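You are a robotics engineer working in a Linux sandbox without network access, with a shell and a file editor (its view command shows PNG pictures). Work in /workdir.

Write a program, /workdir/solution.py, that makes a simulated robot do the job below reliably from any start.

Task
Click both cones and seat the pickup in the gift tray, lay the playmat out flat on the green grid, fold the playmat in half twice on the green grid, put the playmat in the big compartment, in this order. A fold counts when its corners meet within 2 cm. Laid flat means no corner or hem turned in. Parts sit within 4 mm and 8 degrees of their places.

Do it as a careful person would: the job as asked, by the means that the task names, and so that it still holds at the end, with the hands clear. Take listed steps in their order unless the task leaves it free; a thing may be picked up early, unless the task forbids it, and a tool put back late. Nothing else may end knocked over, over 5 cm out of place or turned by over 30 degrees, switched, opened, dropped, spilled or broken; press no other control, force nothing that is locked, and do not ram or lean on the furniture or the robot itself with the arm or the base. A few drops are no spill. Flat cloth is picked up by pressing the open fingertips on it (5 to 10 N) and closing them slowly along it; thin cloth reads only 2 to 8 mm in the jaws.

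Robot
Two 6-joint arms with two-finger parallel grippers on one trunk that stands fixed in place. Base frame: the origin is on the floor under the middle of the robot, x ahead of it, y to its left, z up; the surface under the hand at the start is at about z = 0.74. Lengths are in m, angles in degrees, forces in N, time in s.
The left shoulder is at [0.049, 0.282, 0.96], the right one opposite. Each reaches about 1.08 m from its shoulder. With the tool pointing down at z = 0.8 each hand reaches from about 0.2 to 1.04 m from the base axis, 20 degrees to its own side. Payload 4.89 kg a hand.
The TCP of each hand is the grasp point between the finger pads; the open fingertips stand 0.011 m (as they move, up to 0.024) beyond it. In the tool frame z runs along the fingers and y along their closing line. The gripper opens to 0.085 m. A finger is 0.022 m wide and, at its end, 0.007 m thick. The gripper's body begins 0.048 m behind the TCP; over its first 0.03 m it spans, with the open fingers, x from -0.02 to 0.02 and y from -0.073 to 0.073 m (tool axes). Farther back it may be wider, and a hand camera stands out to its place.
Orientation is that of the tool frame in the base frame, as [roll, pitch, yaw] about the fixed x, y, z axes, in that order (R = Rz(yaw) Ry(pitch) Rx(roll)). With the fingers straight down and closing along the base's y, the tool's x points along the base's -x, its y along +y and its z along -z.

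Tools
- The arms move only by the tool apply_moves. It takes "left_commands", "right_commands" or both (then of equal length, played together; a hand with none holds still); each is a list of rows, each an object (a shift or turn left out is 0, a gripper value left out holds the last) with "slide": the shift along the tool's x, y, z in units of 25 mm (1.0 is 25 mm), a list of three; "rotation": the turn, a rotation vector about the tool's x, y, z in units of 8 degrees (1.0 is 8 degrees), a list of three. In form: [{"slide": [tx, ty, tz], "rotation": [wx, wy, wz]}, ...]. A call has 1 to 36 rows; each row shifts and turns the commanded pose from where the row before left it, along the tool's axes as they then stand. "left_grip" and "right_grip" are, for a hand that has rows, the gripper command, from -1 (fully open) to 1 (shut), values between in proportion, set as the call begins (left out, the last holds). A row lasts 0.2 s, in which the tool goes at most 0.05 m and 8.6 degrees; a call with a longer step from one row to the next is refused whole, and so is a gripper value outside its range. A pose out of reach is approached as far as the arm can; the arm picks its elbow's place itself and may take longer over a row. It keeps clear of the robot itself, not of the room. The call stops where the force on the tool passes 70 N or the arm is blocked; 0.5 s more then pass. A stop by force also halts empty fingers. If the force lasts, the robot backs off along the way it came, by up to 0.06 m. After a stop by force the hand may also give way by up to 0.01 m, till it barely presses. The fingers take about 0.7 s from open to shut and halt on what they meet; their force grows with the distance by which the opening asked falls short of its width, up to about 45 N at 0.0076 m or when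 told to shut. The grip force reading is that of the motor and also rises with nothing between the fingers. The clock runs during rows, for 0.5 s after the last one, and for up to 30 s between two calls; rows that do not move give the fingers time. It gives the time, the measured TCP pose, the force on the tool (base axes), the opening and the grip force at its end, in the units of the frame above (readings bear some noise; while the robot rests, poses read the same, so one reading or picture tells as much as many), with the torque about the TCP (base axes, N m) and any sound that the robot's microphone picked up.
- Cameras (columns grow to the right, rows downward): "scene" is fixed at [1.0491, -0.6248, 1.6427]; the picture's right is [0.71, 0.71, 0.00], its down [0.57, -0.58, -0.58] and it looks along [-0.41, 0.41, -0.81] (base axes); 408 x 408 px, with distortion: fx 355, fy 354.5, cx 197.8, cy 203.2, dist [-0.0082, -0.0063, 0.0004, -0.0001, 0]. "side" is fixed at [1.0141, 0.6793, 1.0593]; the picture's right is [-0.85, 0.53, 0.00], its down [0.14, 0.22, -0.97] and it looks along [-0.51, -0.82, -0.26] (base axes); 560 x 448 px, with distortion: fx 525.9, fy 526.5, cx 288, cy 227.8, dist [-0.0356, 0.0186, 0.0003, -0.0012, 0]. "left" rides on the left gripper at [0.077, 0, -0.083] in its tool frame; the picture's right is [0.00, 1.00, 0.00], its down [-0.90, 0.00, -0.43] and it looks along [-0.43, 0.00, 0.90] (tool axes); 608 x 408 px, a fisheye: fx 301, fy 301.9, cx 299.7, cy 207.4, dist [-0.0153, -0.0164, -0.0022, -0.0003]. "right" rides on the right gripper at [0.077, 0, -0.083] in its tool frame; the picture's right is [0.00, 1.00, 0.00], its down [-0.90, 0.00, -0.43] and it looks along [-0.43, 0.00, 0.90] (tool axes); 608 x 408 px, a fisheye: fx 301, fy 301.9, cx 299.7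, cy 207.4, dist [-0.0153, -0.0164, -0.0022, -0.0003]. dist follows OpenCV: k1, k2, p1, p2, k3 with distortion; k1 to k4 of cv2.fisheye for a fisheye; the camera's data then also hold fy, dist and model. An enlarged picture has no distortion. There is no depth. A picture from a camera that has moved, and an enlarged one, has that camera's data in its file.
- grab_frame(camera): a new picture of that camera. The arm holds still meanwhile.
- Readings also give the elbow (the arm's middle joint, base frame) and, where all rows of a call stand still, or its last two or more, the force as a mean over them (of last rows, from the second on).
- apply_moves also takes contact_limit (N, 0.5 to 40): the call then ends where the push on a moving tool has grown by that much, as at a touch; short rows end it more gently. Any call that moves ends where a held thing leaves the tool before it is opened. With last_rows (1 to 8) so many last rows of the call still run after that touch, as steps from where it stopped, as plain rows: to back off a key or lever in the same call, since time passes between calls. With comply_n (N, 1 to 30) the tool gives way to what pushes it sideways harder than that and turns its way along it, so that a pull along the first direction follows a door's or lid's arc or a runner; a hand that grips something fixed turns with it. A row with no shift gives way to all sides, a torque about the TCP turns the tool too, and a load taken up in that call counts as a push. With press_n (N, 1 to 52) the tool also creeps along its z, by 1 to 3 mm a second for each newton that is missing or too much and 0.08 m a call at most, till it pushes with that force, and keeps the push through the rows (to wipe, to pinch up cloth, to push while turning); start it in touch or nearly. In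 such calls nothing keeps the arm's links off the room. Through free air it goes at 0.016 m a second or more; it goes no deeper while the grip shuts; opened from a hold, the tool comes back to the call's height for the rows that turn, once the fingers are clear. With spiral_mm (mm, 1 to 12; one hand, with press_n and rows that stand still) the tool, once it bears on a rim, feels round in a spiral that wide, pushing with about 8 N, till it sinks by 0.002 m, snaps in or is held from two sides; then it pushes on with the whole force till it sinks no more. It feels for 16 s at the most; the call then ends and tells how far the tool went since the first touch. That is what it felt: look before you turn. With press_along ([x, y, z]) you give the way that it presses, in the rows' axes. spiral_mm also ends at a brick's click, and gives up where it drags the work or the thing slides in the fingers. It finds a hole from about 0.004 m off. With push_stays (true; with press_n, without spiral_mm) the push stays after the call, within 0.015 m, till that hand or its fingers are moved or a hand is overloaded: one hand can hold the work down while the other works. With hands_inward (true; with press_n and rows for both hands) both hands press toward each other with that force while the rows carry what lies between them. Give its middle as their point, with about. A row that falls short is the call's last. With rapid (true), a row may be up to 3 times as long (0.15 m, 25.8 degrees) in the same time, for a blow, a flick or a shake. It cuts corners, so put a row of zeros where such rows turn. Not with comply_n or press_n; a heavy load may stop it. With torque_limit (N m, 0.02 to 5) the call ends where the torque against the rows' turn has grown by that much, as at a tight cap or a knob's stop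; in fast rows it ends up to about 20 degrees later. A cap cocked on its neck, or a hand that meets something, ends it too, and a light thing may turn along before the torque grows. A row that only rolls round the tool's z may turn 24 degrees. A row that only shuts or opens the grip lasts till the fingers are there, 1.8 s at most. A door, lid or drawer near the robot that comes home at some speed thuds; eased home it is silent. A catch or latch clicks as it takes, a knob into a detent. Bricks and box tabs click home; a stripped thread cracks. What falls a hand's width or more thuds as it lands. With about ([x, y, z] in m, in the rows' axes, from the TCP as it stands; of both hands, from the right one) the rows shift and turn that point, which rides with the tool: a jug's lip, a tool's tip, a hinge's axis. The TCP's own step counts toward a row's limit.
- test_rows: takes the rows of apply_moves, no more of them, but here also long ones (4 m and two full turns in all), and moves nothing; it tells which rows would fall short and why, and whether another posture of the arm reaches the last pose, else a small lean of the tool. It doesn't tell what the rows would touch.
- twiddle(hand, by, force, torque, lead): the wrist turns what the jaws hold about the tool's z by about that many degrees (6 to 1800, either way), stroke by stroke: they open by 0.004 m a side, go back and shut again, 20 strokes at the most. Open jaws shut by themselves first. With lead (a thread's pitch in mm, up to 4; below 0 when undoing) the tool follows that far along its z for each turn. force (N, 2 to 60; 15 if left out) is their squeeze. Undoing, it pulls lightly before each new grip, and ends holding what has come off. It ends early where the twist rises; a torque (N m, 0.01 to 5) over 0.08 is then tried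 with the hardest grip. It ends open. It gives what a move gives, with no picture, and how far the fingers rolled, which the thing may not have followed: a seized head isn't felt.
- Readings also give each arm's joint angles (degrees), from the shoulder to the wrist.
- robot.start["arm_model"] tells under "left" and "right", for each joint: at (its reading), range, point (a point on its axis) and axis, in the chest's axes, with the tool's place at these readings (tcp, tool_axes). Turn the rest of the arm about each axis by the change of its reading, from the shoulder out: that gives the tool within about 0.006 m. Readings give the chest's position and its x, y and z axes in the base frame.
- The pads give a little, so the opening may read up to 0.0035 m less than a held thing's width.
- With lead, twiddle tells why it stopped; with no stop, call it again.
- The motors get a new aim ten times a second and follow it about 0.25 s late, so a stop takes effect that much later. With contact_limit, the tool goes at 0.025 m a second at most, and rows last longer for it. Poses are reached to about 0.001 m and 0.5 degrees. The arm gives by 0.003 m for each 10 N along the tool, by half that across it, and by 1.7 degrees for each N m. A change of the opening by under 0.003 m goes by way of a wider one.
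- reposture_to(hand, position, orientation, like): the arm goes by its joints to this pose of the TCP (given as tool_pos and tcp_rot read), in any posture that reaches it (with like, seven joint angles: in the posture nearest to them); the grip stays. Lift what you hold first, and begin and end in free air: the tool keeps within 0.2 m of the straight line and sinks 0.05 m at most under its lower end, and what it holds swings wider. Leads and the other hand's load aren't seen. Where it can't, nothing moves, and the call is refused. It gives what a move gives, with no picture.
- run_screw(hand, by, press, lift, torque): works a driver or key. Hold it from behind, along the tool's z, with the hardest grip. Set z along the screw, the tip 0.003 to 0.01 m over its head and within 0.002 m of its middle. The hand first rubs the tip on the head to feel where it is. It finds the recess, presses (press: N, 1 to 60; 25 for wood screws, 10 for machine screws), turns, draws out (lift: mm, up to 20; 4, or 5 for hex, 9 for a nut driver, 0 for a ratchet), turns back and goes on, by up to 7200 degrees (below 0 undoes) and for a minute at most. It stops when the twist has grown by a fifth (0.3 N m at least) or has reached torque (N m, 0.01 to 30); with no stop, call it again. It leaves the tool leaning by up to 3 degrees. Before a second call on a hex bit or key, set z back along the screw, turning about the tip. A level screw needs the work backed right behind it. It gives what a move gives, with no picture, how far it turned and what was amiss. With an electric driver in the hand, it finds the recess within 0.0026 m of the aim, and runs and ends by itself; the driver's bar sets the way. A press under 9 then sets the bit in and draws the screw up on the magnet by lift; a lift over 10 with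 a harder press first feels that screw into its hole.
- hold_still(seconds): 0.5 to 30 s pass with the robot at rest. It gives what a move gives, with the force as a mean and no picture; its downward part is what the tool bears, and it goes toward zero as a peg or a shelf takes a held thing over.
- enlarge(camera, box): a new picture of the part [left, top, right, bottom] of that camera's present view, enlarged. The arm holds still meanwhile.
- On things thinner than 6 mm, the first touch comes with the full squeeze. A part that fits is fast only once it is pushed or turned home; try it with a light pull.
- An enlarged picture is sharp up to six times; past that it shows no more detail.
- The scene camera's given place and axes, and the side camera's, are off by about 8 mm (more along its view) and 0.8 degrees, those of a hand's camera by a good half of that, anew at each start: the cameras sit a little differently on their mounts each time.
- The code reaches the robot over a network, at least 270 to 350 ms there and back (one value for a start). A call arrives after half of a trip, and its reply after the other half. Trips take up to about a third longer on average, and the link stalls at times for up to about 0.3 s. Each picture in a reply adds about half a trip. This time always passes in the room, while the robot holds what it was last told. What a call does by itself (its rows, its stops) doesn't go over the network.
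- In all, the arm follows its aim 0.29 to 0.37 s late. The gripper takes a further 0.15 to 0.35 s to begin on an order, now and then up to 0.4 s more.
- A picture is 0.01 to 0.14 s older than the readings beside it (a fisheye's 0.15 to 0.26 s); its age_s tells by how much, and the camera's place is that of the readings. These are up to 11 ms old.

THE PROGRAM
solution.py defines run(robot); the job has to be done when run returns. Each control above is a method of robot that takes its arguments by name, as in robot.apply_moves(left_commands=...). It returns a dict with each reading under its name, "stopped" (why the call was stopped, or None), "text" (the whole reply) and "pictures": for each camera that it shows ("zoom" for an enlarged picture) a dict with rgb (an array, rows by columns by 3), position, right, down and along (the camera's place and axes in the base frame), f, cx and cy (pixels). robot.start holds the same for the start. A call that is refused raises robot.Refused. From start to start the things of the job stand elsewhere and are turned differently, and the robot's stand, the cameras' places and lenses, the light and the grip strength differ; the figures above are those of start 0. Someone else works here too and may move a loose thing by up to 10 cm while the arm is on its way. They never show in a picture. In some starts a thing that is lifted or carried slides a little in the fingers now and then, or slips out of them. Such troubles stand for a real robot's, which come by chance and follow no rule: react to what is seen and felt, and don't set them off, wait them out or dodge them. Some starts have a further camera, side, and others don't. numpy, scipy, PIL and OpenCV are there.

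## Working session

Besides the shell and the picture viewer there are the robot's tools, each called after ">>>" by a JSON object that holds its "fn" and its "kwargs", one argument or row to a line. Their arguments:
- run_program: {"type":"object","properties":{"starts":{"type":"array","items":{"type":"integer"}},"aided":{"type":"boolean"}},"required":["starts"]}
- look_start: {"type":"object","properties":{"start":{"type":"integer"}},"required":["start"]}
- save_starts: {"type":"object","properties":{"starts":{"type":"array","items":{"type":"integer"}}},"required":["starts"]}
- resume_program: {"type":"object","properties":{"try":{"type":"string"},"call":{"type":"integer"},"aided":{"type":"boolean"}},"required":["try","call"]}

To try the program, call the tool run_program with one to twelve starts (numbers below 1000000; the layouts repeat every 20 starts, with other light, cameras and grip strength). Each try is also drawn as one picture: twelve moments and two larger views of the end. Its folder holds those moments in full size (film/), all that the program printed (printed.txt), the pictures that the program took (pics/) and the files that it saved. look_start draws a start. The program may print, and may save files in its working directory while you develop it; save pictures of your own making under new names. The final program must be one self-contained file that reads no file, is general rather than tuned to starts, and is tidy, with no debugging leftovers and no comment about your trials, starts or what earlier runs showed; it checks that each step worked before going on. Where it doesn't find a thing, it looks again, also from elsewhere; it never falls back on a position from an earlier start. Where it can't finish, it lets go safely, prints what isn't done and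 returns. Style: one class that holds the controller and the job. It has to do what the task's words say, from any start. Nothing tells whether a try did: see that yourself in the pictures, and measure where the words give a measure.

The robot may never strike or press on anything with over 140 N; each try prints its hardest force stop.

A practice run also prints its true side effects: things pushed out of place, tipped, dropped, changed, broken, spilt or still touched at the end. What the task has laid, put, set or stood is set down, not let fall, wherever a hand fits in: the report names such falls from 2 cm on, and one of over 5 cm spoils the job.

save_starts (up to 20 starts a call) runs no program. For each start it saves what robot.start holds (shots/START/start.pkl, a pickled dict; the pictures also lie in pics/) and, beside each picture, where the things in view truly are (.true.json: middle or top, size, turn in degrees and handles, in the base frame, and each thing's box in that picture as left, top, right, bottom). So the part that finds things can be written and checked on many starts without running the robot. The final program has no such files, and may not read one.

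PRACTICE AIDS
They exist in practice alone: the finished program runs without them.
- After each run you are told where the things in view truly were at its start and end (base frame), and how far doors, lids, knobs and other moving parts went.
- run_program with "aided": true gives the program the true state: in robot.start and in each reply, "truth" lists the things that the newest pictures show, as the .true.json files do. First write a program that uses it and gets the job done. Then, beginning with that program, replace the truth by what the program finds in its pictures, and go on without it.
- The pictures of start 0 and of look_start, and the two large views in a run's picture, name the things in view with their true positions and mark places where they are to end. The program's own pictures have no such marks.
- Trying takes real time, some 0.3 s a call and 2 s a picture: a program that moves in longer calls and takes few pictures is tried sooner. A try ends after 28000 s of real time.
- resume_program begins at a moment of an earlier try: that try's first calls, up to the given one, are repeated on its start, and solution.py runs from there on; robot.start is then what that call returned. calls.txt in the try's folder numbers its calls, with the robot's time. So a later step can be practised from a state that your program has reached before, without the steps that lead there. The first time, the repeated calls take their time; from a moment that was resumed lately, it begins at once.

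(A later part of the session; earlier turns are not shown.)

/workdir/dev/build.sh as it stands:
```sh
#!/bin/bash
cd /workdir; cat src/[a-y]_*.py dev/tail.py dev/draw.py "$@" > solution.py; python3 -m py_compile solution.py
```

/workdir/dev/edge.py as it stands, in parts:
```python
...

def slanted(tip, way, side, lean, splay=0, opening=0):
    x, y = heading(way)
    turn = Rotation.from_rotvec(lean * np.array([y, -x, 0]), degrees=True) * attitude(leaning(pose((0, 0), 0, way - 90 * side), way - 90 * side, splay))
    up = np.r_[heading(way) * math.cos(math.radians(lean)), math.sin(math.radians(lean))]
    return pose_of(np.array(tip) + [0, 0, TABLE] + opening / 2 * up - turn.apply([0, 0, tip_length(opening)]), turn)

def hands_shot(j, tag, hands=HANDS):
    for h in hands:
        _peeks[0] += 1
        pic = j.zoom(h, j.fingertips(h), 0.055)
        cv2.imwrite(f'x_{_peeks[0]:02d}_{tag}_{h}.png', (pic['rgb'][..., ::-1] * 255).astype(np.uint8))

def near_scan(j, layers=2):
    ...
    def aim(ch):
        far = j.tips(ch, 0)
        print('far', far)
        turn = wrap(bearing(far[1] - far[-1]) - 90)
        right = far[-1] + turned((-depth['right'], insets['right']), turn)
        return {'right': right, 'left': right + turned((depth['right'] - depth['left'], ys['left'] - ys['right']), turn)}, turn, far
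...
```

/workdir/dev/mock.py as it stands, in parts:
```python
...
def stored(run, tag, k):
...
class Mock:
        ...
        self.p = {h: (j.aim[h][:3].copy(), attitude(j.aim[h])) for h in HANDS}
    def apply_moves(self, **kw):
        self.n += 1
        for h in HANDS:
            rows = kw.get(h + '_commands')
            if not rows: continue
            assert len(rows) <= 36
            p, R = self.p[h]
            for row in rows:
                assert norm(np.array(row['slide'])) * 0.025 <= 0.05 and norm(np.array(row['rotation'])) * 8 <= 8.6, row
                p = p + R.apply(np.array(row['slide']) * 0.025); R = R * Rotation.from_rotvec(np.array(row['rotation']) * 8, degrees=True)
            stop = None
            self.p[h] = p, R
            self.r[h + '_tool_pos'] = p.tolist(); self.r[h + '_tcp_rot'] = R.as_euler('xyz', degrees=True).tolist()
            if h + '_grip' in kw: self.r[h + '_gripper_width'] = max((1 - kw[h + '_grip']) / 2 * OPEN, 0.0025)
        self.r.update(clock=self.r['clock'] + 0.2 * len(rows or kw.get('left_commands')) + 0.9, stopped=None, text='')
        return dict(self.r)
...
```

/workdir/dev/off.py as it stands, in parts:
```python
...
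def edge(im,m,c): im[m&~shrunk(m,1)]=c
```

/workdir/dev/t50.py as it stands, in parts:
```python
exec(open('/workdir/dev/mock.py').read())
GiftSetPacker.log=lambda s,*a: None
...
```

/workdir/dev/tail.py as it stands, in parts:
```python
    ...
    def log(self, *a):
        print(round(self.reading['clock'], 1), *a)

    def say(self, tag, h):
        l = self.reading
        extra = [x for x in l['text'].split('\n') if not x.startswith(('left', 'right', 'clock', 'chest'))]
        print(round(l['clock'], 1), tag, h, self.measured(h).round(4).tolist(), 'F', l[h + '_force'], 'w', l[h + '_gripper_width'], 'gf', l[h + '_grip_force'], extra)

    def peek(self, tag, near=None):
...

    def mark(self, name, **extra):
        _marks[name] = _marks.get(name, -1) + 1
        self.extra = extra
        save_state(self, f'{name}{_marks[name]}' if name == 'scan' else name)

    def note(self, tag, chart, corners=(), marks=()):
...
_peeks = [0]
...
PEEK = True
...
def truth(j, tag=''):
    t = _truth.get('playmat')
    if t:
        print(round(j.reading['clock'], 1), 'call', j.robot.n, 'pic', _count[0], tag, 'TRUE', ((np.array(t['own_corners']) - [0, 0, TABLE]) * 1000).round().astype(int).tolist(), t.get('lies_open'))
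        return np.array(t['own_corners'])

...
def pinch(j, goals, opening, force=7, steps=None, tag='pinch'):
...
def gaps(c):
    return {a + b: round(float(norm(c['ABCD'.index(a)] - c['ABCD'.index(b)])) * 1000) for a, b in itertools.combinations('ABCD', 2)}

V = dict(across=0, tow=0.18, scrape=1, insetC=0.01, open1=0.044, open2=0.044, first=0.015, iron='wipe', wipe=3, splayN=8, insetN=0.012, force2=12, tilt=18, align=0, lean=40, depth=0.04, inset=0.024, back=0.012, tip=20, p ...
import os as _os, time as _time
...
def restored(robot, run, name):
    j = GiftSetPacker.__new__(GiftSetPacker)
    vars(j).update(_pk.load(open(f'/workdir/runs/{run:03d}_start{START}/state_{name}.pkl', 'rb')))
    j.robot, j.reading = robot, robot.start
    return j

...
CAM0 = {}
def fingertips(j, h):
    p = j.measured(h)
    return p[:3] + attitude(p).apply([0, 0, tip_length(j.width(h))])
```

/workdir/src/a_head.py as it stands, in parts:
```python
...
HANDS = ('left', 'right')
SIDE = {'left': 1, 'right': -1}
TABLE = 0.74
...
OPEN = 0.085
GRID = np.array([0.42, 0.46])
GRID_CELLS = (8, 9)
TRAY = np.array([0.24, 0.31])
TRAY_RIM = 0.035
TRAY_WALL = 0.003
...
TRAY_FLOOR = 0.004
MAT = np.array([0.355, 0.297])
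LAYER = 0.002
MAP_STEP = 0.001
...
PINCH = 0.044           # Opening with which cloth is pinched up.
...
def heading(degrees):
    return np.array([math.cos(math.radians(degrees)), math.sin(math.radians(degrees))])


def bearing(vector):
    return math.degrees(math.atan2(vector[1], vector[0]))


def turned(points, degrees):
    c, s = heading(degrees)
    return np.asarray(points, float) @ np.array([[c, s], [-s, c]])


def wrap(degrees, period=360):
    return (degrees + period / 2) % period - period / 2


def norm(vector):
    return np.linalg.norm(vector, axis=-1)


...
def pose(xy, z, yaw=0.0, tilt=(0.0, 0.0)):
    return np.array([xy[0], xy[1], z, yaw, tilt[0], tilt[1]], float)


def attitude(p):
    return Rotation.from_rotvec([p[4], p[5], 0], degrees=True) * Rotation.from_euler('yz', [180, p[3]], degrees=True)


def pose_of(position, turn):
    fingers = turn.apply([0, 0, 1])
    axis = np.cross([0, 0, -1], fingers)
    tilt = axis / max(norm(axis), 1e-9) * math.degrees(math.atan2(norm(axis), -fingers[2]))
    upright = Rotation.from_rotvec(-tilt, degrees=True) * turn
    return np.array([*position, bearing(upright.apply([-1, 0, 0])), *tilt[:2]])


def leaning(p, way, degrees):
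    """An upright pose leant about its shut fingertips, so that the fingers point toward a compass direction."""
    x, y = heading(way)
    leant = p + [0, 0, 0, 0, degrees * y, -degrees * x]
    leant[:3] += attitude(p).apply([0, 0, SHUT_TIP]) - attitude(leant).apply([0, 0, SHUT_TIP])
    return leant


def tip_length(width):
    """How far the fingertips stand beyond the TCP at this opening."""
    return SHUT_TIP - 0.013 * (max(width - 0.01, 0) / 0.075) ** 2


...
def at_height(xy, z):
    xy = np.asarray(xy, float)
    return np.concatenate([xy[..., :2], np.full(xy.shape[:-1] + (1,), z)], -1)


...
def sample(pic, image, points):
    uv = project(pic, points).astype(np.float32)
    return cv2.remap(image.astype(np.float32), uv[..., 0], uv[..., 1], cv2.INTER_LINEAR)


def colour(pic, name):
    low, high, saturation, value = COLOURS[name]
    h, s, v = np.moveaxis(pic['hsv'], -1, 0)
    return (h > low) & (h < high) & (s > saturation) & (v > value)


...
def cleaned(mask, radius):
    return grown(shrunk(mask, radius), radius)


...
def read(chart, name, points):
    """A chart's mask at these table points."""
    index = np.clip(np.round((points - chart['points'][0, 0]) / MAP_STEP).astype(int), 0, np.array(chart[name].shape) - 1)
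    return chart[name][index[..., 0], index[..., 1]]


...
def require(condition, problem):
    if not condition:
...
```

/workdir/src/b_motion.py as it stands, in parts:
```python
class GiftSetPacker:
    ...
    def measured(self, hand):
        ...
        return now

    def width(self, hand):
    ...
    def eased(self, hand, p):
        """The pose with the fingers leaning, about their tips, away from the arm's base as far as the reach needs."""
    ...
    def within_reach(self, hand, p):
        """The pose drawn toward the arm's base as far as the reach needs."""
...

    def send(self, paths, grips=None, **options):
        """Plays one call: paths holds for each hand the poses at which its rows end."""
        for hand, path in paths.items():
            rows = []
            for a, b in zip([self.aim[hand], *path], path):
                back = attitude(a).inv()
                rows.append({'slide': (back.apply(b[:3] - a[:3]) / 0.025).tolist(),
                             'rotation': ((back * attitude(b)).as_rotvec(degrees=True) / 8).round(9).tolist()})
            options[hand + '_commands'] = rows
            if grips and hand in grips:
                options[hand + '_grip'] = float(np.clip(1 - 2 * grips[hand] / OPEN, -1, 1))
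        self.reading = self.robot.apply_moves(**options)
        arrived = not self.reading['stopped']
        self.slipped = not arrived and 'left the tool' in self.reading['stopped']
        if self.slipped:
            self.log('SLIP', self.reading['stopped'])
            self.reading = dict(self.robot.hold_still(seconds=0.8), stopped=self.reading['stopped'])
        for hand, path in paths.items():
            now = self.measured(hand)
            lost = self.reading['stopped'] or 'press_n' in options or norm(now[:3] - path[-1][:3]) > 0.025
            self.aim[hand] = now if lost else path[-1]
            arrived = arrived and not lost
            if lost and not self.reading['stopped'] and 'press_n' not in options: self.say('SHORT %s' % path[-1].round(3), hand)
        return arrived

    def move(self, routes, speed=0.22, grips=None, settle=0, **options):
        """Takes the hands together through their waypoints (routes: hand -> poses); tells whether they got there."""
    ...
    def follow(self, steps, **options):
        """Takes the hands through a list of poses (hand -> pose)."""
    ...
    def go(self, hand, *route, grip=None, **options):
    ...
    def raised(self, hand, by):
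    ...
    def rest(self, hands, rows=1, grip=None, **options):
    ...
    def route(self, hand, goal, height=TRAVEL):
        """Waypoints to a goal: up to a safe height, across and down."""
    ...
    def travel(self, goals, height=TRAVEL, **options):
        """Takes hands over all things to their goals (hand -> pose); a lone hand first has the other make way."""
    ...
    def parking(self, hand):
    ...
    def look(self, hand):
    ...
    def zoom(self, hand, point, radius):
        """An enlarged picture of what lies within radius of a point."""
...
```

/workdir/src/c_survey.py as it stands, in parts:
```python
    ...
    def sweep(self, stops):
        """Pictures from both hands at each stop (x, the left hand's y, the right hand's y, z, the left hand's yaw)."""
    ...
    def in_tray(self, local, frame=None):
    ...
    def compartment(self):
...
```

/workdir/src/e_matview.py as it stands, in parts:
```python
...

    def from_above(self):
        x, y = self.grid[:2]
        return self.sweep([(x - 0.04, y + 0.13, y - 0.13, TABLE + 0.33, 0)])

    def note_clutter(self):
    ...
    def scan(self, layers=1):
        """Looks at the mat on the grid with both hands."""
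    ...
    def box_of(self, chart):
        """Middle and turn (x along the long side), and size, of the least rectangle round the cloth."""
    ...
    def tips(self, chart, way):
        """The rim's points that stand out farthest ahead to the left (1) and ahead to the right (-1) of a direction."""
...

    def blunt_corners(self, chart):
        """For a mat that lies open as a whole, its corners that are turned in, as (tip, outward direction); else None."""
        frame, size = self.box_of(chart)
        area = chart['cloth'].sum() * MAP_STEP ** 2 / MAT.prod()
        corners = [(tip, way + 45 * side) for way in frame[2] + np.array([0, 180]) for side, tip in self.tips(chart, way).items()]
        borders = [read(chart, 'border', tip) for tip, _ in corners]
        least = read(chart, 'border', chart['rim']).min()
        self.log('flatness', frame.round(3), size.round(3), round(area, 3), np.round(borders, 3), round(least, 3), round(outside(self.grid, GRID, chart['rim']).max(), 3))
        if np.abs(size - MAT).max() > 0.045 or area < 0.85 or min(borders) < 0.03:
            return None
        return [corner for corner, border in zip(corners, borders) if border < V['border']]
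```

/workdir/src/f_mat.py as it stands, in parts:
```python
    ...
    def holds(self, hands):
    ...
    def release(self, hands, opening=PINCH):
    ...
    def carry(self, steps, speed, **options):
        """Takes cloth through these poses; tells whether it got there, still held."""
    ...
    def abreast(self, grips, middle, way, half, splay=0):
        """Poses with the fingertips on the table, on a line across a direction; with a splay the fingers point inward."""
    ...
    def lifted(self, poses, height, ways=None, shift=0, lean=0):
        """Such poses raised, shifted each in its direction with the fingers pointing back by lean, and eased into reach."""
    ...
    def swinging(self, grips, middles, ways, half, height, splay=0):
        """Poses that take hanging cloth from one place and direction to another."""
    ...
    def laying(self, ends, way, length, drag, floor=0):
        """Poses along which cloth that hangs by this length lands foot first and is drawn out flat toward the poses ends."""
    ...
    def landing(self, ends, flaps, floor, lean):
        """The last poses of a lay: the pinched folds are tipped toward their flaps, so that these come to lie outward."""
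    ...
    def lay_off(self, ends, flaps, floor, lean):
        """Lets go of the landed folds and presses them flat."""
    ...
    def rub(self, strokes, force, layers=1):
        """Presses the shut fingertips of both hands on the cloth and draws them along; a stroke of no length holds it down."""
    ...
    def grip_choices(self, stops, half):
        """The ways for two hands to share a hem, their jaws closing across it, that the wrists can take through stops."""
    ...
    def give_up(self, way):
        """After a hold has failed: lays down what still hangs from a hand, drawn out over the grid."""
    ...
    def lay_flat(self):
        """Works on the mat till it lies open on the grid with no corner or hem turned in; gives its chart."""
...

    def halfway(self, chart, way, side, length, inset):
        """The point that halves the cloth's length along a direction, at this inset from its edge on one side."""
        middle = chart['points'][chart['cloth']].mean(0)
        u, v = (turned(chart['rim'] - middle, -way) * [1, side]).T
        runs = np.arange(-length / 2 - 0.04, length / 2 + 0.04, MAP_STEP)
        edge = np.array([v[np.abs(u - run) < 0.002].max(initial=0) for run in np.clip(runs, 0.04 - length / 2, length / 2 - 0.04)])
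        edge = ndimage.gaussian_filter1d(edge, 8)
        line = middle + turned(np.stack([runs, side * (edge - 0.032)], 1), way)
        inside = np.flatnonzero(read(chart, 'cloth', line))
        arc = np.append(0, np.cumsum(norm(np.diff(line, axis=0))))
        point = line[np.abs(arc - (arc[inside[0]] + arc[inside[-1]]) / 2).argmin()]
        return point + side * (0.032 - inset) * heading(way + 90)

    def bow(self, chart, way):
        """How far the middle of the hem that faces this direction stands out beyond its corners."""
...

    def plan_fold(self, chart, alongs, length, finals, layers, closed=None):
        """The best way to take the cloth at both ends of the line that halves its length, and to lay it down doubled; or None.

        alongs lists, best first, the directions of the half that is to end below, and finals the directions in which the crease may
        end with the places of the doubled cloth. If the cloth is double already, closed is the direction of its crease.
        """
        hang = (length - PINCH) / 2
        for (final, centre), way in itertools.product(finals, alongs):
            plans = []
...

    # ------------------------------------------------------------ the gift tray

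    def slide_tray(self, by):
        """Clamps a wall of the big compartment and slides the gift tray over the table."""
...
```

View /workdir/view/a.png

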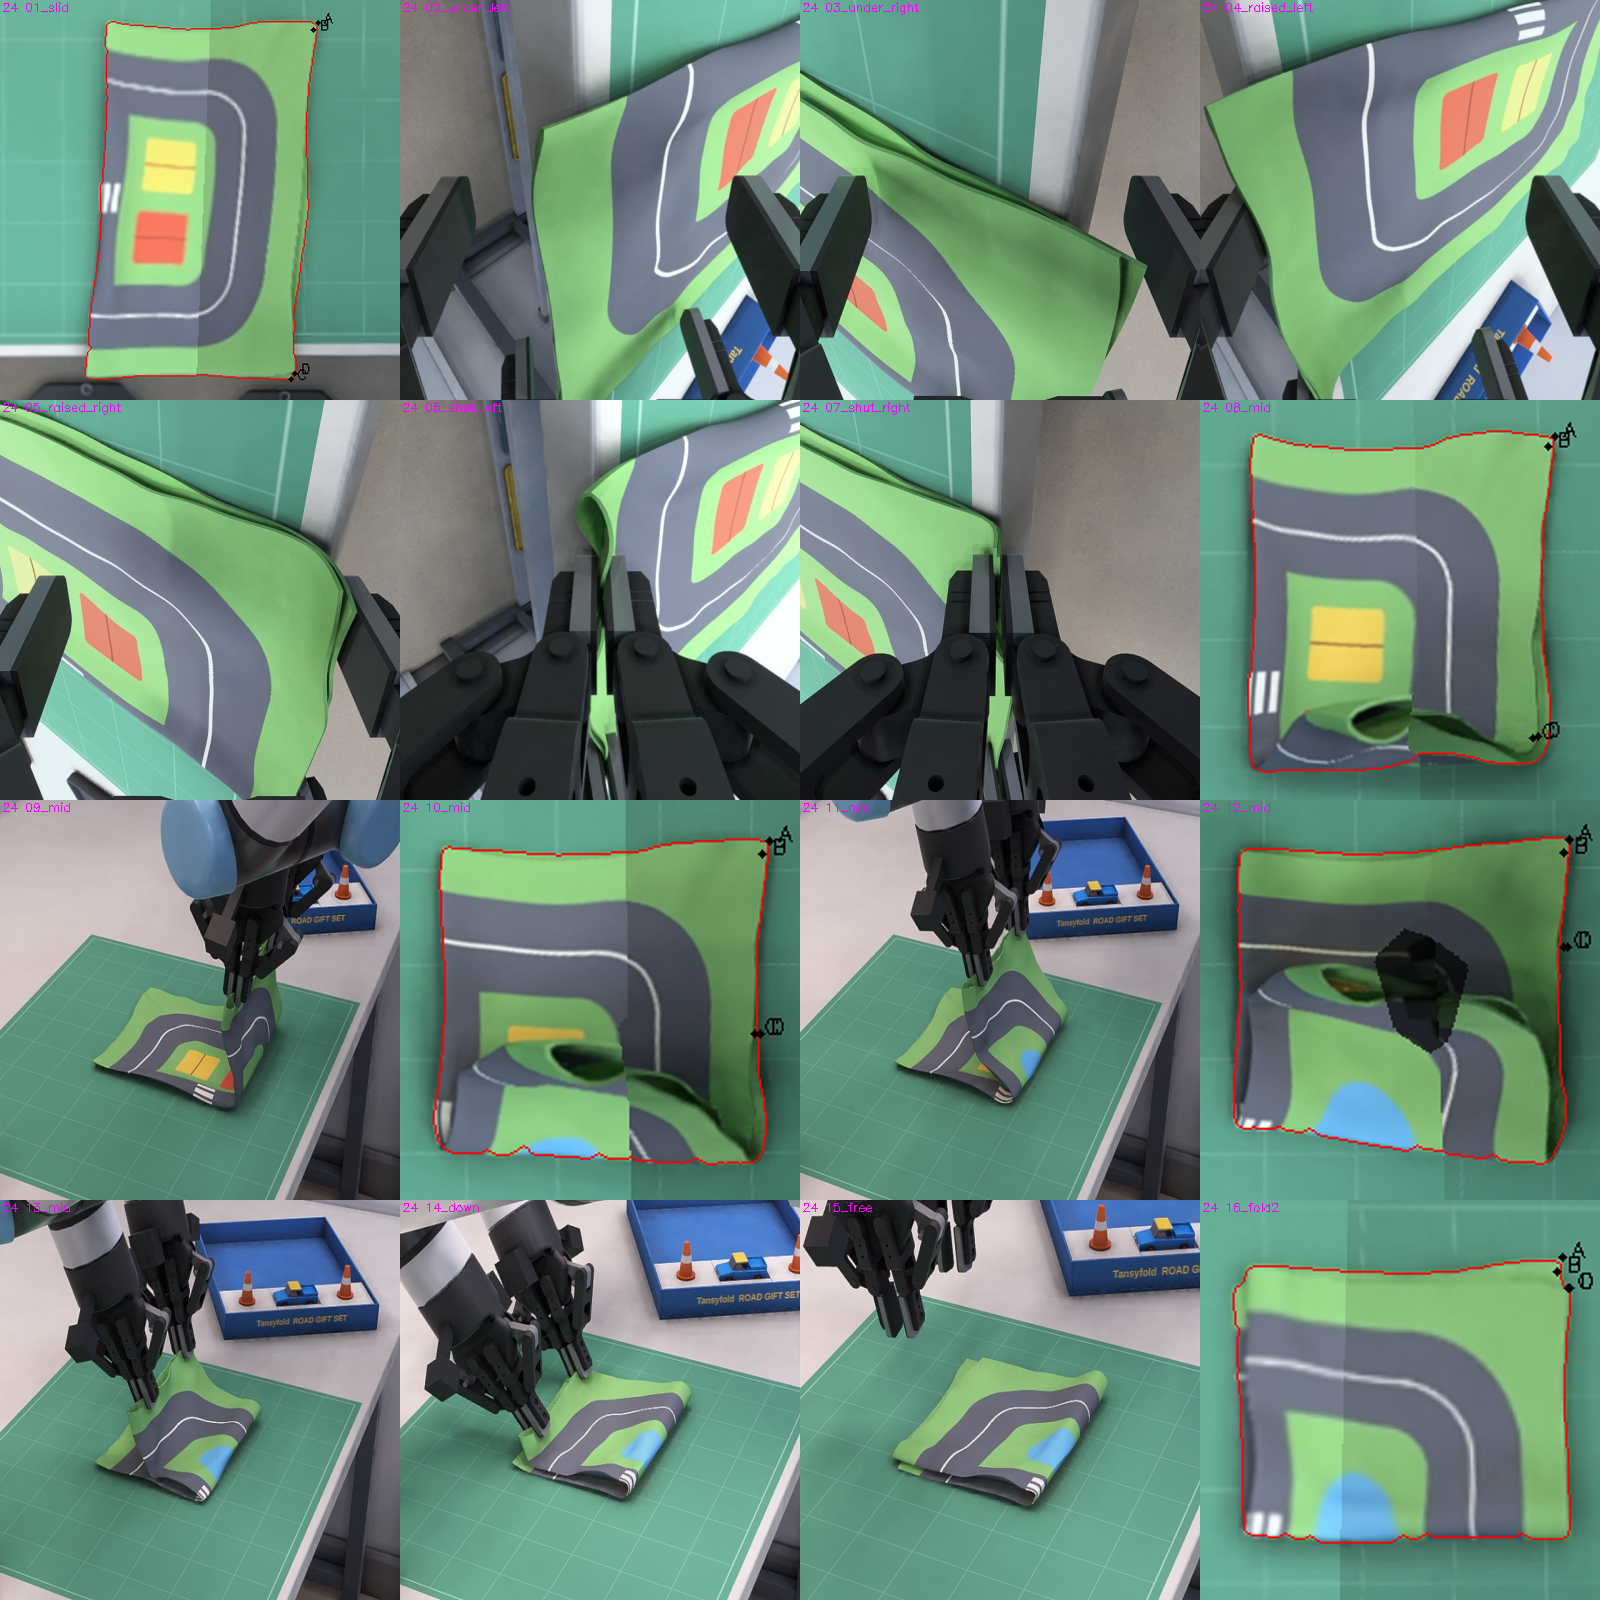

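```bash
cd /workdir; cp src/f_mat.py dev/f_mat_041.txt
python3 - <<'E'
import re
a=open('src/a_head.py').read()
a=a.replace('''GRID_CELLS = (8, 9)
''','''GRID_CELLS = (8, 9)
GRID_MARGIN = 0.01      # From the grid to the table's near edge.
''')
a=a.replace('''def tip_length(width):''','''def slanted(tip, way, side, lean, splay=0, opening=0):
    """A pose whose jaws close across a hem that faces away from a direction, with the camera on one side (1: left).

    The fingers point in that direction by lean and toward the other side by splay; tip places the rear fingertip.
    """
    x, y = heading(way)
    upright = attitude(leaning(pose((0, 0), 0, way - 90 * side), way - 90 * side, splay))
    turn = Rotation.from_rotvec(lean * np.array([y, -x, 0]), degrees=True) * upright
    return pose_of(tip - turn.apply([0, side * opening / 2, tip_length(opening)]), turn)


def tip_length(width):''')
open('src/a_head.py','w').write(a)

b=open('src/b_motion.py').read()
b=b.replace('''    def send(self, paths, grips=None, **options):
        """Plays one call: paths holds for each hand the poses at which its rows end."""
        for hand, path in paths.items():
            rows = []
            for a, b in zip([self.aim[hand], *path], path):
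                back = attitude(a).inv()
                rows.append({'slide': (back.apply(b[:3] - a[:3]) / 0.025).tolist(),
                             'rotation': ((back * attitude(b)).as_rotvec(degrees=True) / 8).round(9).tolist()})
            options[hand + '_commands'] = rows
''','''    def rows(self, hand, path):
        """The rows that take a hand from its present aim through these poses."""
        return [{'slide': (attitude(a).inv().apply(b[:3] - a[:3]) / 0.025).tolist(),
                 'rotation': ((attitude(a).inv() * attitude(b)).as_rotvec(degrees=True) / 8).round(9).tolist()}
                for a, b in zip([self.aim[hand], *path], path)]

    def reachable(self, steps):
        """Whether the arms can go through a list of poses (hand -> pose) without meeting the robot itself."""
        commands = {hand + '_commands': self.rows(hand, [step[hand] for step in steps]) for hand in steps[0]}
        return self.margin(steps) > 0 and 'fall short' not in self.robot.test_rows(**commands)['text']

    def send(self, paths, grips=None, **options):
        """Plays one call: paths holds for each hand the poses at which its rows end."""
        for hand, path in paths.items():
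            options[hand + '_commands'] = self.rows(hand, path)
''')
open('src/b_motion.py','w').write(b)

e=open('src/e_matview.py').read()
e=e.replace('''    def from_above(self):
        x, y = self.grid[:2]
        return self.sweep([(x - 0.04, y + 0.13, y - 0.13, TABLE + 0.33, 0)])
''','''    def from_above(self):
        x, y = self.grid[:2]
        return self.sweep([(x - 0.06, y + 0.13, y - 0.13, TABLE + 0.33, 0)])
''')
e=e.replace('''    def blunt_corners(self, chart):''','''    def ends_of(self, chart):
        """The corners of cloth that lies square to the robot: the near and the far ones, each by its side (1: left)."""
        return {-side: tip for side, tip in self.tips(chart, 180).items()}, self.tips(chart, 0)

    def blunt_corners(self, chart):''')
open('src/e_matview.py','w').write(e)

f=open('src/f_mat.py').read()
i,k=f.index('    def plan_fold('),f.index('    # ------------------------------------------------------------ the gift tray')
new='''    def plan_fold(self, chart, shifts):
        """The best way to take the open mat at both ends of its middle line and lay it down doubled, crease to the left."""
        x, y = self.grid[:2]
        hang, along = (MAT[0] - PINCH) / 2, self.box_of(chart)[0][2]
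        crease = np.array([x - 0.04, np.clip(-0.06, y - 0.03, y) + MAT[0] / 4 - 0.02])
        start = crease - (hang + V['drag']) * heading(90)
        for way in sorted((along, along + 180), key=lambda way: -self.bow(chart, way)):
            ends = {side: self.halfway(chart, way, side, 0.02) + shifts.get((side, round(way / 90) % 4), 0) * heading(way) for side in (1, -1)}
            way += wrap(bearing(ends[1] - ends[-1]) - 90 - way)
            final = way + wrap(90 - way)
            if abs(final - way) > 135:
                continue
            middle, half = (ends[1] + ends[-1]) / 2, norm(ends[1] - ends[-1]) / 2
            plans = []
            for grips in self.grip_choices([(middle, way), (start, final), (crease, final)], half):
                goals, last = self.abreast(grips, middle, way, half), self.abreast(grips, crease, final, half + 0.001)
                lift = [self.lifted(goals, 0.6 * hang)] + self.swinging(grips, (middle, start), (way, final), half + 0.001, hang + 0.03)
                lay = self.laying(last, final, hang, V['drag']) + self.landing(last, dict.fromkeys(HANDS, final), LAYER, V['lean'])
                margin = self.margin([goals] + lift + lay)
                if margin > 0:
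                    plans.append(((-round(min(margin, 0.01), 3), sum(abs(p[3]) for p in goals.values())),
                                  {'goals': goals, 'lift': lift, 'lay': lay, 'ends': last, 'way': way, 'grips': grips}))
            if plans:
                self.log('fold plan', round(way), min(plans, key=lambda plan: plan[0])[0])
                return min(plans, key=lambda plan: plan[0])[1]
        return None

    def lopsidedness(self, plan):
        """For each side at which a hand holds up the mat's middle: how much farther the cloth reaches ahead than behind."""
        errors = {}
        for hand, (side, _) in plan['grips'].items():
            pic = self.look(hand)
            runs, insets = np.meshgrid(np.arange(0.05, 0.22, MAP_STEP), np.arange(0, 0.02, 0.002))
            lime = colour(pic, 'lime') & ~pic['hidden']
            errors[side] = 0
            for sense in (1, -1):
                spots = self.fingertips(hand)[:2] + turned(np.stack([sense * runs, -side * insets], -1), plan['way'])
                errors[side] += sense * runs[cleaned(sample(pic, lime, at_height(spots, TABLE + LAYER)) > 0.5, 1)].max(initial=0)
        self.log('lopsided', errors, [self.width(hand) for hand in HANDS])
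        return errors

    def lay_back(self, plan):
        """Lets the pinched middle of the mat down again."""
        self.follow([self.lifted(plan['goals'], 0.004)], speed=0.08)
        self.rest(HANDS, 2, press_n=4)
        self.rest(HANDS, grip=0.05, press_n=4)
        self.move({hand: [self.raised(hand, 0.06)] for hand in HANDS}, speed=0.12)
        self.peek('back')

    def fold_once(self, chart):
        """Lifts the open mat by its middle, so that its halves hang together, and lays it down; tells whether that went through."""
        shifts = {}
        for attempt in range(3):
            plan = self.plan_fold(chart, shifts)
            require(plan, 'the playmat lies out of reach for folding')
            if self.pinch(plan['goals'], 1, 8, V['open1']) and self.carry([self.lifted(plan['goals'], 0.04)], 0.08, settle=3):
                self.peek('tent')
                errors = {side: error for side, error in self.lopsidedness(plan).items() if abs(error) > 0.018}
                if not errors:
                    break
                shifts.update({(side, round(plan['way'] / 90) % 4): math.copysign(0.005, error) for side, error in errors.items()})
            self.lay_back(plan)
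            chart = self.lay_flat()
        else:
            return False
        if not (self.carry(plan['lift'], 0.15, settle=3) and self.peek('hang') and self.carry(plan['lay'], 0.1) and self.peek('laid')):
            return self.give_up(90)
        self.lay_off(plan['ends'], dict.fromkeys(HANDS, 90), LAYER, V['lean'])
        return True

    # -------------------------------------- taking all layers at the table's edge

    def table_edge(self):
        return self.grid[0] - GRID[0] / 2 - GRID_MARGIN

    def draw_to_edge(self, chart, layers, overhang):
        """Slides the folded mat toward the robot till its near end juts out over the table's edge; gives its near and far corners."""
        near, far = self.ends_of(chart)
        lengths = {side: far[side][0] - near[side][0] for side in near}
        aside = np.clip(-0.15 - near[-1][1], 0, 0.02)
        for attempt in range(3):
            misses = {side: self.table_edge() - overhang - near[side][0] for side in near}
            self.log('misses', misses)
            if max(map(abs, misses.values())) < 0.0035:
                break
            spots = {side: near[side] + (0.048, -0.022 * side) for side in near}
            self.rub([(spot, spot + (misses[side] + math.copysign(0.0015, misses[side]), aside * (attempt == 0))) for side, spot in spots.items()], 4, layers)
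            chart = self.scan(layers)
            require(chart, 'the playmat was lost from view')
            self.note('slid', chart)
            near, far = self.ends_of(chart)
            near = {side: np.array([far[side][0] - lengths[side], tip[1]]) for side, tip in near.items()}
        return near, far

    def clamp(self, ys, stances):
        """Lifts the end that juts over the table's edge on the rear fingers, at ys (hand -> y), and shuts the jaws on it.

        stances lists, best first, each hand's lean and splay. Gives the stance taken, or None if the cloth isn't held.
        """
        def at(stance, x, z, opening=0.08):
            return {hand: slanted(np.array([self.table_edge() + x, ys[hand], TABLE + z]), 0, SIDE[hand], *stance[hand], opening) for hand in ys}

        for stance in stances:
            low = min(0.032, 0.08 * math.sin(math.radians(min(lean for lean, _ in stance.values()))) - 0.008 - 0.004 * (len(ys) == 1))
            steps = [at(stance, x, z) for x, z in ((-0.04, 0.1), (-0.036, 0.04), (-0.036, -low), (-0.008, -low), (-0.006, -0.01), (-0.003, 0.004))]
            if self.reachable(steps + [at(stance, -0.003, 0.004, 0)]):
                break
        else:
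            require(False, "the table's edge is out of reach")
        self.log('stance', stance, ys)
        self.travel(steps[0], TABLE + 0.1, grips=dict.fromkeys(ys, 0.08))
        if self.follow(steps[1:4], speed=0.1, settle=2) and self.follow(steps[4:], speed=0.05, settle=2):
            for opening in (0.055, 0.03, 0.014, 0):
                self.follow([at(stance, -0.003, 0.004, opening)], speed=0.04, grips=dict.fromkeys(ys, opening), settle=3)
            for hand in ys: self.say('clamped', hand)
            self.jaw_shots('clamped', ys)
            if self.holds(ys):
                return stance
        self.release(ys, 0.03)
        return None

    def fold_again(self, chart):
        """Clamps the near end of the doubled mat and carries it over onto the far end; tells whether that went through."""
        near, far = self.draw_to_edge(chart, 2, V['over2'])
        insets = {'left': 0.042, 'right': 0.018}
        ys = {hand: near[SIDE[hand]][1] - SIDE[hand] * insets[hand] for hand in HANDS}
        stance = self.clamp(ys, [{'left': (lean + 8, 16 - splay), 'right': (lean, splay)} for lean in (34, 30, 26) for splay in (8, 0, -6)])
        if stance is None:
            return False
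        starts = {hand: np.array([self.table_edge() - 0.003, ys[hand]]) for hand in HANDS}
        flaps = {hand: self.table_edge() - near[SIDE[hand]][0] + V['flap'][hand] for hand in HANDS}

        def arc(*stops):
            turn = bearing(far[1] - far[-1]) - 90
            right = far[-1] + turned((-flaps['right'], insets['right'] + V['inward']), turn)
            ends = {'right': right, 'left': right + turned((flaps['right'] - flaps['left'], ys['left'] - ys['right']), turn)}
            return [{hand: self.eased(hand, slanted(at_height(starts[hand] + run * (ends[hand] - starts[hand]), TABLE + height),
                                                    turn * min(run, 1), SIDE[hand], lean, stance[hand][1])) for hand in HANDS}
                    for run, height, lean in stops]

        k = V['arc']
        for stops in (((0.2, 0.052, 20), (0.42, 0.106 * k, 8), (0.55, 0.125 * k, 0), (0.68, 0.117 * k, -10), (0.84, 0.085 * k, -20)), ((0.94, 0.042, -28),)):
            if not self.carry(arc(*stops), 0.1, settle=2):
                return self.give_up(0)
            chart = self.chart([self.look(hand) for hand in HANDS], TABLE + LAYER)
            self.note('mid', chart)
            seen = self.tips(chart, 0) if chart else far
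            self.log('far', {side: ((seen[side] - far[side]) * 1000).round().tolist() for side in far}, far[-1].round(4))
            far = {side: seen[side] if norm(seen[side] - far[side]) < 0.025 else far[side] for side in far}
        if not self.carry(arc((1, 0.012, -35)), 0.07, settle=2):
            return self.give_up(0)
        self.log('down', {hand: self.fingertips(hand).round(4).tolist() for hand in HANDS}, [self.measured(hand)[5].round() for hand in HANDS], flaps)
        self.peek('down', 'left')
        self.rest(HANDS, grip=0.014)
        self.follow(arc((1.11, 0.05, -35), (1.11, 0.09, -10)), speed=0.08)
        self.peek('free', 'left')
        return True

    def plan_stow(self, at):
        """Poses that take the folded mat, clamped by its crease at this place, to the big compartment, lay it in and leave it."""
        hand, hang = 'right', MAT[1] / 2 - 0.018

        def held(xy, height, way, lean=0):
            return {hand: self.eased(hand, slanted(at_height(xy, TABLE + height), way, -1, lean))}

        lift = [held(at + (run, 0), height, 0, lean) for run, height, lean in ((0.015, 0.04, 22), (0.05, 0.1, 10), (0.1, hang + 0.02, 0), (0.11, hang + 0.085, 0))]
        plans = []
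        for final in self.tray[2] + np.array([0, 90, 180]):
            for way in wrap(final, 180) + np.array([0, -180, 180]):
                sense = -1 if abs(wrap(way - final)) < 90 else 1
                end = self.compartment()[:2] + (hang - MAT[1] / 4 + V['ahead']) * heading(final)
                start, floor = end - (hang + V['drag3']) * heading(final), TRAY_FLOOR + 0.012
                swing = [held(xy, hang + 0.085, turn) for xy, turn in zip(np.linspace(at + (0.11, 0), start, 7), np.linspace(0, way, 7))][1:]
                lay = [held(end - run * (hang + V['drag3']) * heading(final), floor + rise * hang, way, sense * lean) for run, rise, lean in
                       ((1, 1.05, 0), (0.92, 0.93, 3), (0.55, 0.68, 15), (0.23, 0.38, 28), (0.05, 0.12, 35), (0, 0, 35))]
                leave = [held(end + 0.035 * heading(final), floor + height, way, sense * lean) for height, lean in ((0.045, 35), (0.09, 10))]
                if self.margin(lift + swing + lay + leave) > 0:
                    lean = sense * attitude(lay[-1][hand]).apply([0, 0, 1])[:2] @ heading(way)
                    plans.append((abs(way) / 900 - lean, len(plans), lift + swing, lay, leave, (final, way, sense)))
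        return [plan[2:] for plan in sorted(plans)]

    def stow(self, chart):
        """Clamps the folded mat by its last crease and lays it in the big compartment; tells whether that went through."""
        hand = 'right'
        near, _ = self.draw_to_edge(chart, 4, V['over3'])
        at = np.array([self.table_edge() - 0.003, (near[1][1] + near[-1][1]) / 2 + V['offset']])
        self.go('left', *self.route('left', self.parking('left')))
        plan = next((plan for plan in self.plan_stow(at) if self.reachable(plan[0] + plan[1] + plan[2])), None)
        require(plan, 'the big compartment is out of reach')
        bring, lay, leave, info = plan
        self.log('stow plan', info)
        if not self.clamp({hand: at[1]}, [{hand: (lean, splay)} for lean in (42, 36, 30) for splay in (0, -10)]):
            return False
        if not (self.carry(bring[:4], 0.12, settle=2) and self.peek('carried') and self.carry(bring[4:], 0.14, settle=3) and self.peek('over')
                and self.carry(lay, 0.09, settle=1) and self.peek('laid', hand)):
            return self.give_up(180)
        self.rest([hand], grip=0.022)
        self.follow(leave, speed=0.08)
        return True

'''
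f=f[:i]+new+f[k:]
f=f.replace('''    def halfway(self, chart, way, side, length, inset):
        """The point that halves the cloth's length along a direction, at this inset from its edge on one side."""
        middle = chart['points'][chart['cloth']].mean(0)''','''    def halfway(self, chart, way, side, inset):
        """The point that halves the open mat's length along a direction, at this inset from its edge on one side."""
        middle, length = chart['points'][chart['cloth']].mean(0), MAT[0]''')
open('src/f_mat.py','w').write(f)

t=open('dev/tail.py').read()
t=t.replace('''    def mark(self, name''','''    def jaw_shots(self, tag, hands):
        for h in hands if PEEK else ():
            _peeks[0] += 1
            pic = self.zoom(h, self.fingertips(h), 0.055)
            cv2.imwrite(f'x_{_peeks[0]:02d}_{tag}_{h}.png', (pic['rgb'][..., ::-1] * 255).astype(np.uint8))

    def mark(self, name''')
t=t.replace("V = dict(across=0, tow=0.18,","V = dict(over2=0.02, over3=0.026, flap={'left': 0.0, 'right': -0.009}, inward=0.002, arc=1, ahead=0.01, drag3=0.03, third=0, across=0, tow=0.08,")
t=t.replace("pull=0.045, rounds=4, border=0.05,","pull=0.04, rounds=3, border=0.055,").replace("open1=0.044","open1=0.038")
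open('dev/tail.py','w').write(t)
m=open('dev/mock.py').read()
m=m.replace("    def apply_moves(self, **kw):","    def test_rows(self, **kw):\n        return {'text': ''}\n    def apply_moves(self, **kw):")
open('dev/mock.py','w').write(m)
E
cat > dev/e39.py <<'E'
def finish(j):
    if norm(j.home[:2] - j.tray[:2]) > 0.02:
        j.slide_tray(j.home[:2] - j.tray[:2])
    j.travel({'right': j.within_reach('right', pose(j.in_tray((0, 0.02)) - [0.05, 0], TABLE + 0.26))}, settle=1, grips={'right': OPEN})
    pic = j.zoom('right', at_height(j.in_tray((0, 0.02)), TABLE), 0.19)
    cv2.imwrite('x_99_end.png', (pic['rgb'][..., ::-1] * 255).astype(np.uint8))
    c = truth(j, 'end')
    print('END gaps', gaps(c), 'in tray', turned(c[:, :2] - j.tray[:2], -j.tray[2]).round(3).tolist())

@logged
def run(robot):
    j = restored(robot, 41, 'fold1')
    CAM0['side'] = robot.grab_frame(camera='side')['pictures']['side']
    print(j.fold_again(j.scan(2)))
    ch = j.scan(4); j.note('fold2', ch); j.mark('fold2')
    print(j.ends_of(ch))
    print(j.stow(ch))
    finish(j)
E
dev/build.sh dev/e39.py; cat > dev/t51.py <<'E'
exec(open('/workdir/dev/mock.py').read())
print(slanted(np.array([0.38,0,0.74]),0,1,44,8,0.08).round(3), slanted(np.array([0.38,0,0.74]),0,-1,44,8,0.08).round(3))
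for s in [20,22,23,24,26,27,28,29,33,36,38,39]:
    j,ch=stored(f'041_start{s}','fold1',0)
    pl=j.plan_stow(np.array([j.table_edge(),j.grid[1]-0.03]))
    print(s,round(j.tray[2]),[(np.round(p[3]).tolist(),round(norm(p[1][-1]['right'][4:]))) for p in pl])
E
python3 dev/t51.py
```

```text
[  0.343   0.002   0.721 -93.237  -8.839 -43.689] [  0.343  -0.002   0.721  93.237   8.839 -43.689]
20 199 [([379.0, 19.0, -1.0], 35), ([199.0, 19.0, 1.0], 35), ([289.0, -71.0, -1.0], 35), ([199.0, -161.0, -1.0], 35), ([379.0, -161.0, 1.0], 35), ([289.0, -251.0, 1.0], 35)]
22 251 [([341.0, -19.0, -1.0], 35), ([251.0, -109.0, -1.0], 35), ([431.0, -109.0, 1.0], 35), ([341.0, -199.0, 1.0], 35)]
23 165 [([165.0, -15.0, 1.0], 35), ([345.0, -15.0, -1.0], 35), ([255.0, -105.0, -1.0], 35), ([345.0, -195.0, 1.0], 35), ([165.0, -195.0, -1.0], 35), ([255.0, 255.0, -1.0], 35)]
24 211 [([211.0, 31.0, 1.0], 35), ([391.0, 31.0, -1.0], 35), ([301.0, -59.0, -1.0], 35), ([391.0, -149.0, 1.0], 35), ([211.0, -149.0, -1.0], 35), ([301.0, -239.0, 1.0], 35)]
26 329 [([329.0, -31.0, -1.0], 35), ([509.0, -31.0, 1.0], 35), ([419.0, -121.0, 1.0], 35), ([329.0, -211.0, 1.0], 35), ([509.0, -211.0, -1.0], 35), ([419.0, 239.0, 1.0], 35)]
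27 20 [([20.0, 20.0, -1.0], 35), ([200.0, 20.0, 1.0], 35), ([110.0, -70.0, 1.0], 35), ([20.0, -160.0, 1.0], 35), ([200.0, -160.0, -1.0], 35), ([110.0, -250.0, -1.0], 35)]
28 255 [([345.0, -15.0, -1.0], 35), ([435.0, -105.0, 1.0], 35), ([255.0, -105.0, -1.0], 35), ([345.0, -195.0, 1.0], 35)]
29 217 [([217.0, 37.0, 1.0], 35), ([397.0, 37.0, -1.0], 35), ([307.0, -53.0, -1.0], 35), ([217.0, -143.0, -1.0], 35), ([397.0, -143.0, 1.0], 35), ([307.0, -233.0, 1.0], 35)]
33 252 [([342.0, -18.0, -1.0], 33), ([252.0, -108.0, -1.0], 35), ([432.0, -108.0, 1.0], 35), ([342.0, -198.0, 1.0], 33)]
36 189 [([369.0, 9.0, -1.0], 35), ([189.0, 9.0, 1.0], 35), ([279.0, -81.0, -1.0], 35), ([369.0, -171.0, 1.0], 35), ([189.0, -171.0, -1.0], 35)]
38 284 [([374.0, 14.0, -1.0], 35), ([464.0, -76.0, 1.0], 35), ([284.0, -76.0, -1.0], 35), ([374.0, -166.0, 1.0], 35), ([464.0, -256.0, -1.0], 35), ([284.0, -256.0, 1.0], 35)]
39 187 [([187.0, 7.0, 1.0], 35), ([367.0, 7.0, -1.0], 33), ([277.0, -83.0, -1.0], 35), ([187.0, -173.0, -1.0], 35), ([367.0, -173.0, 1.0], 33)]
```

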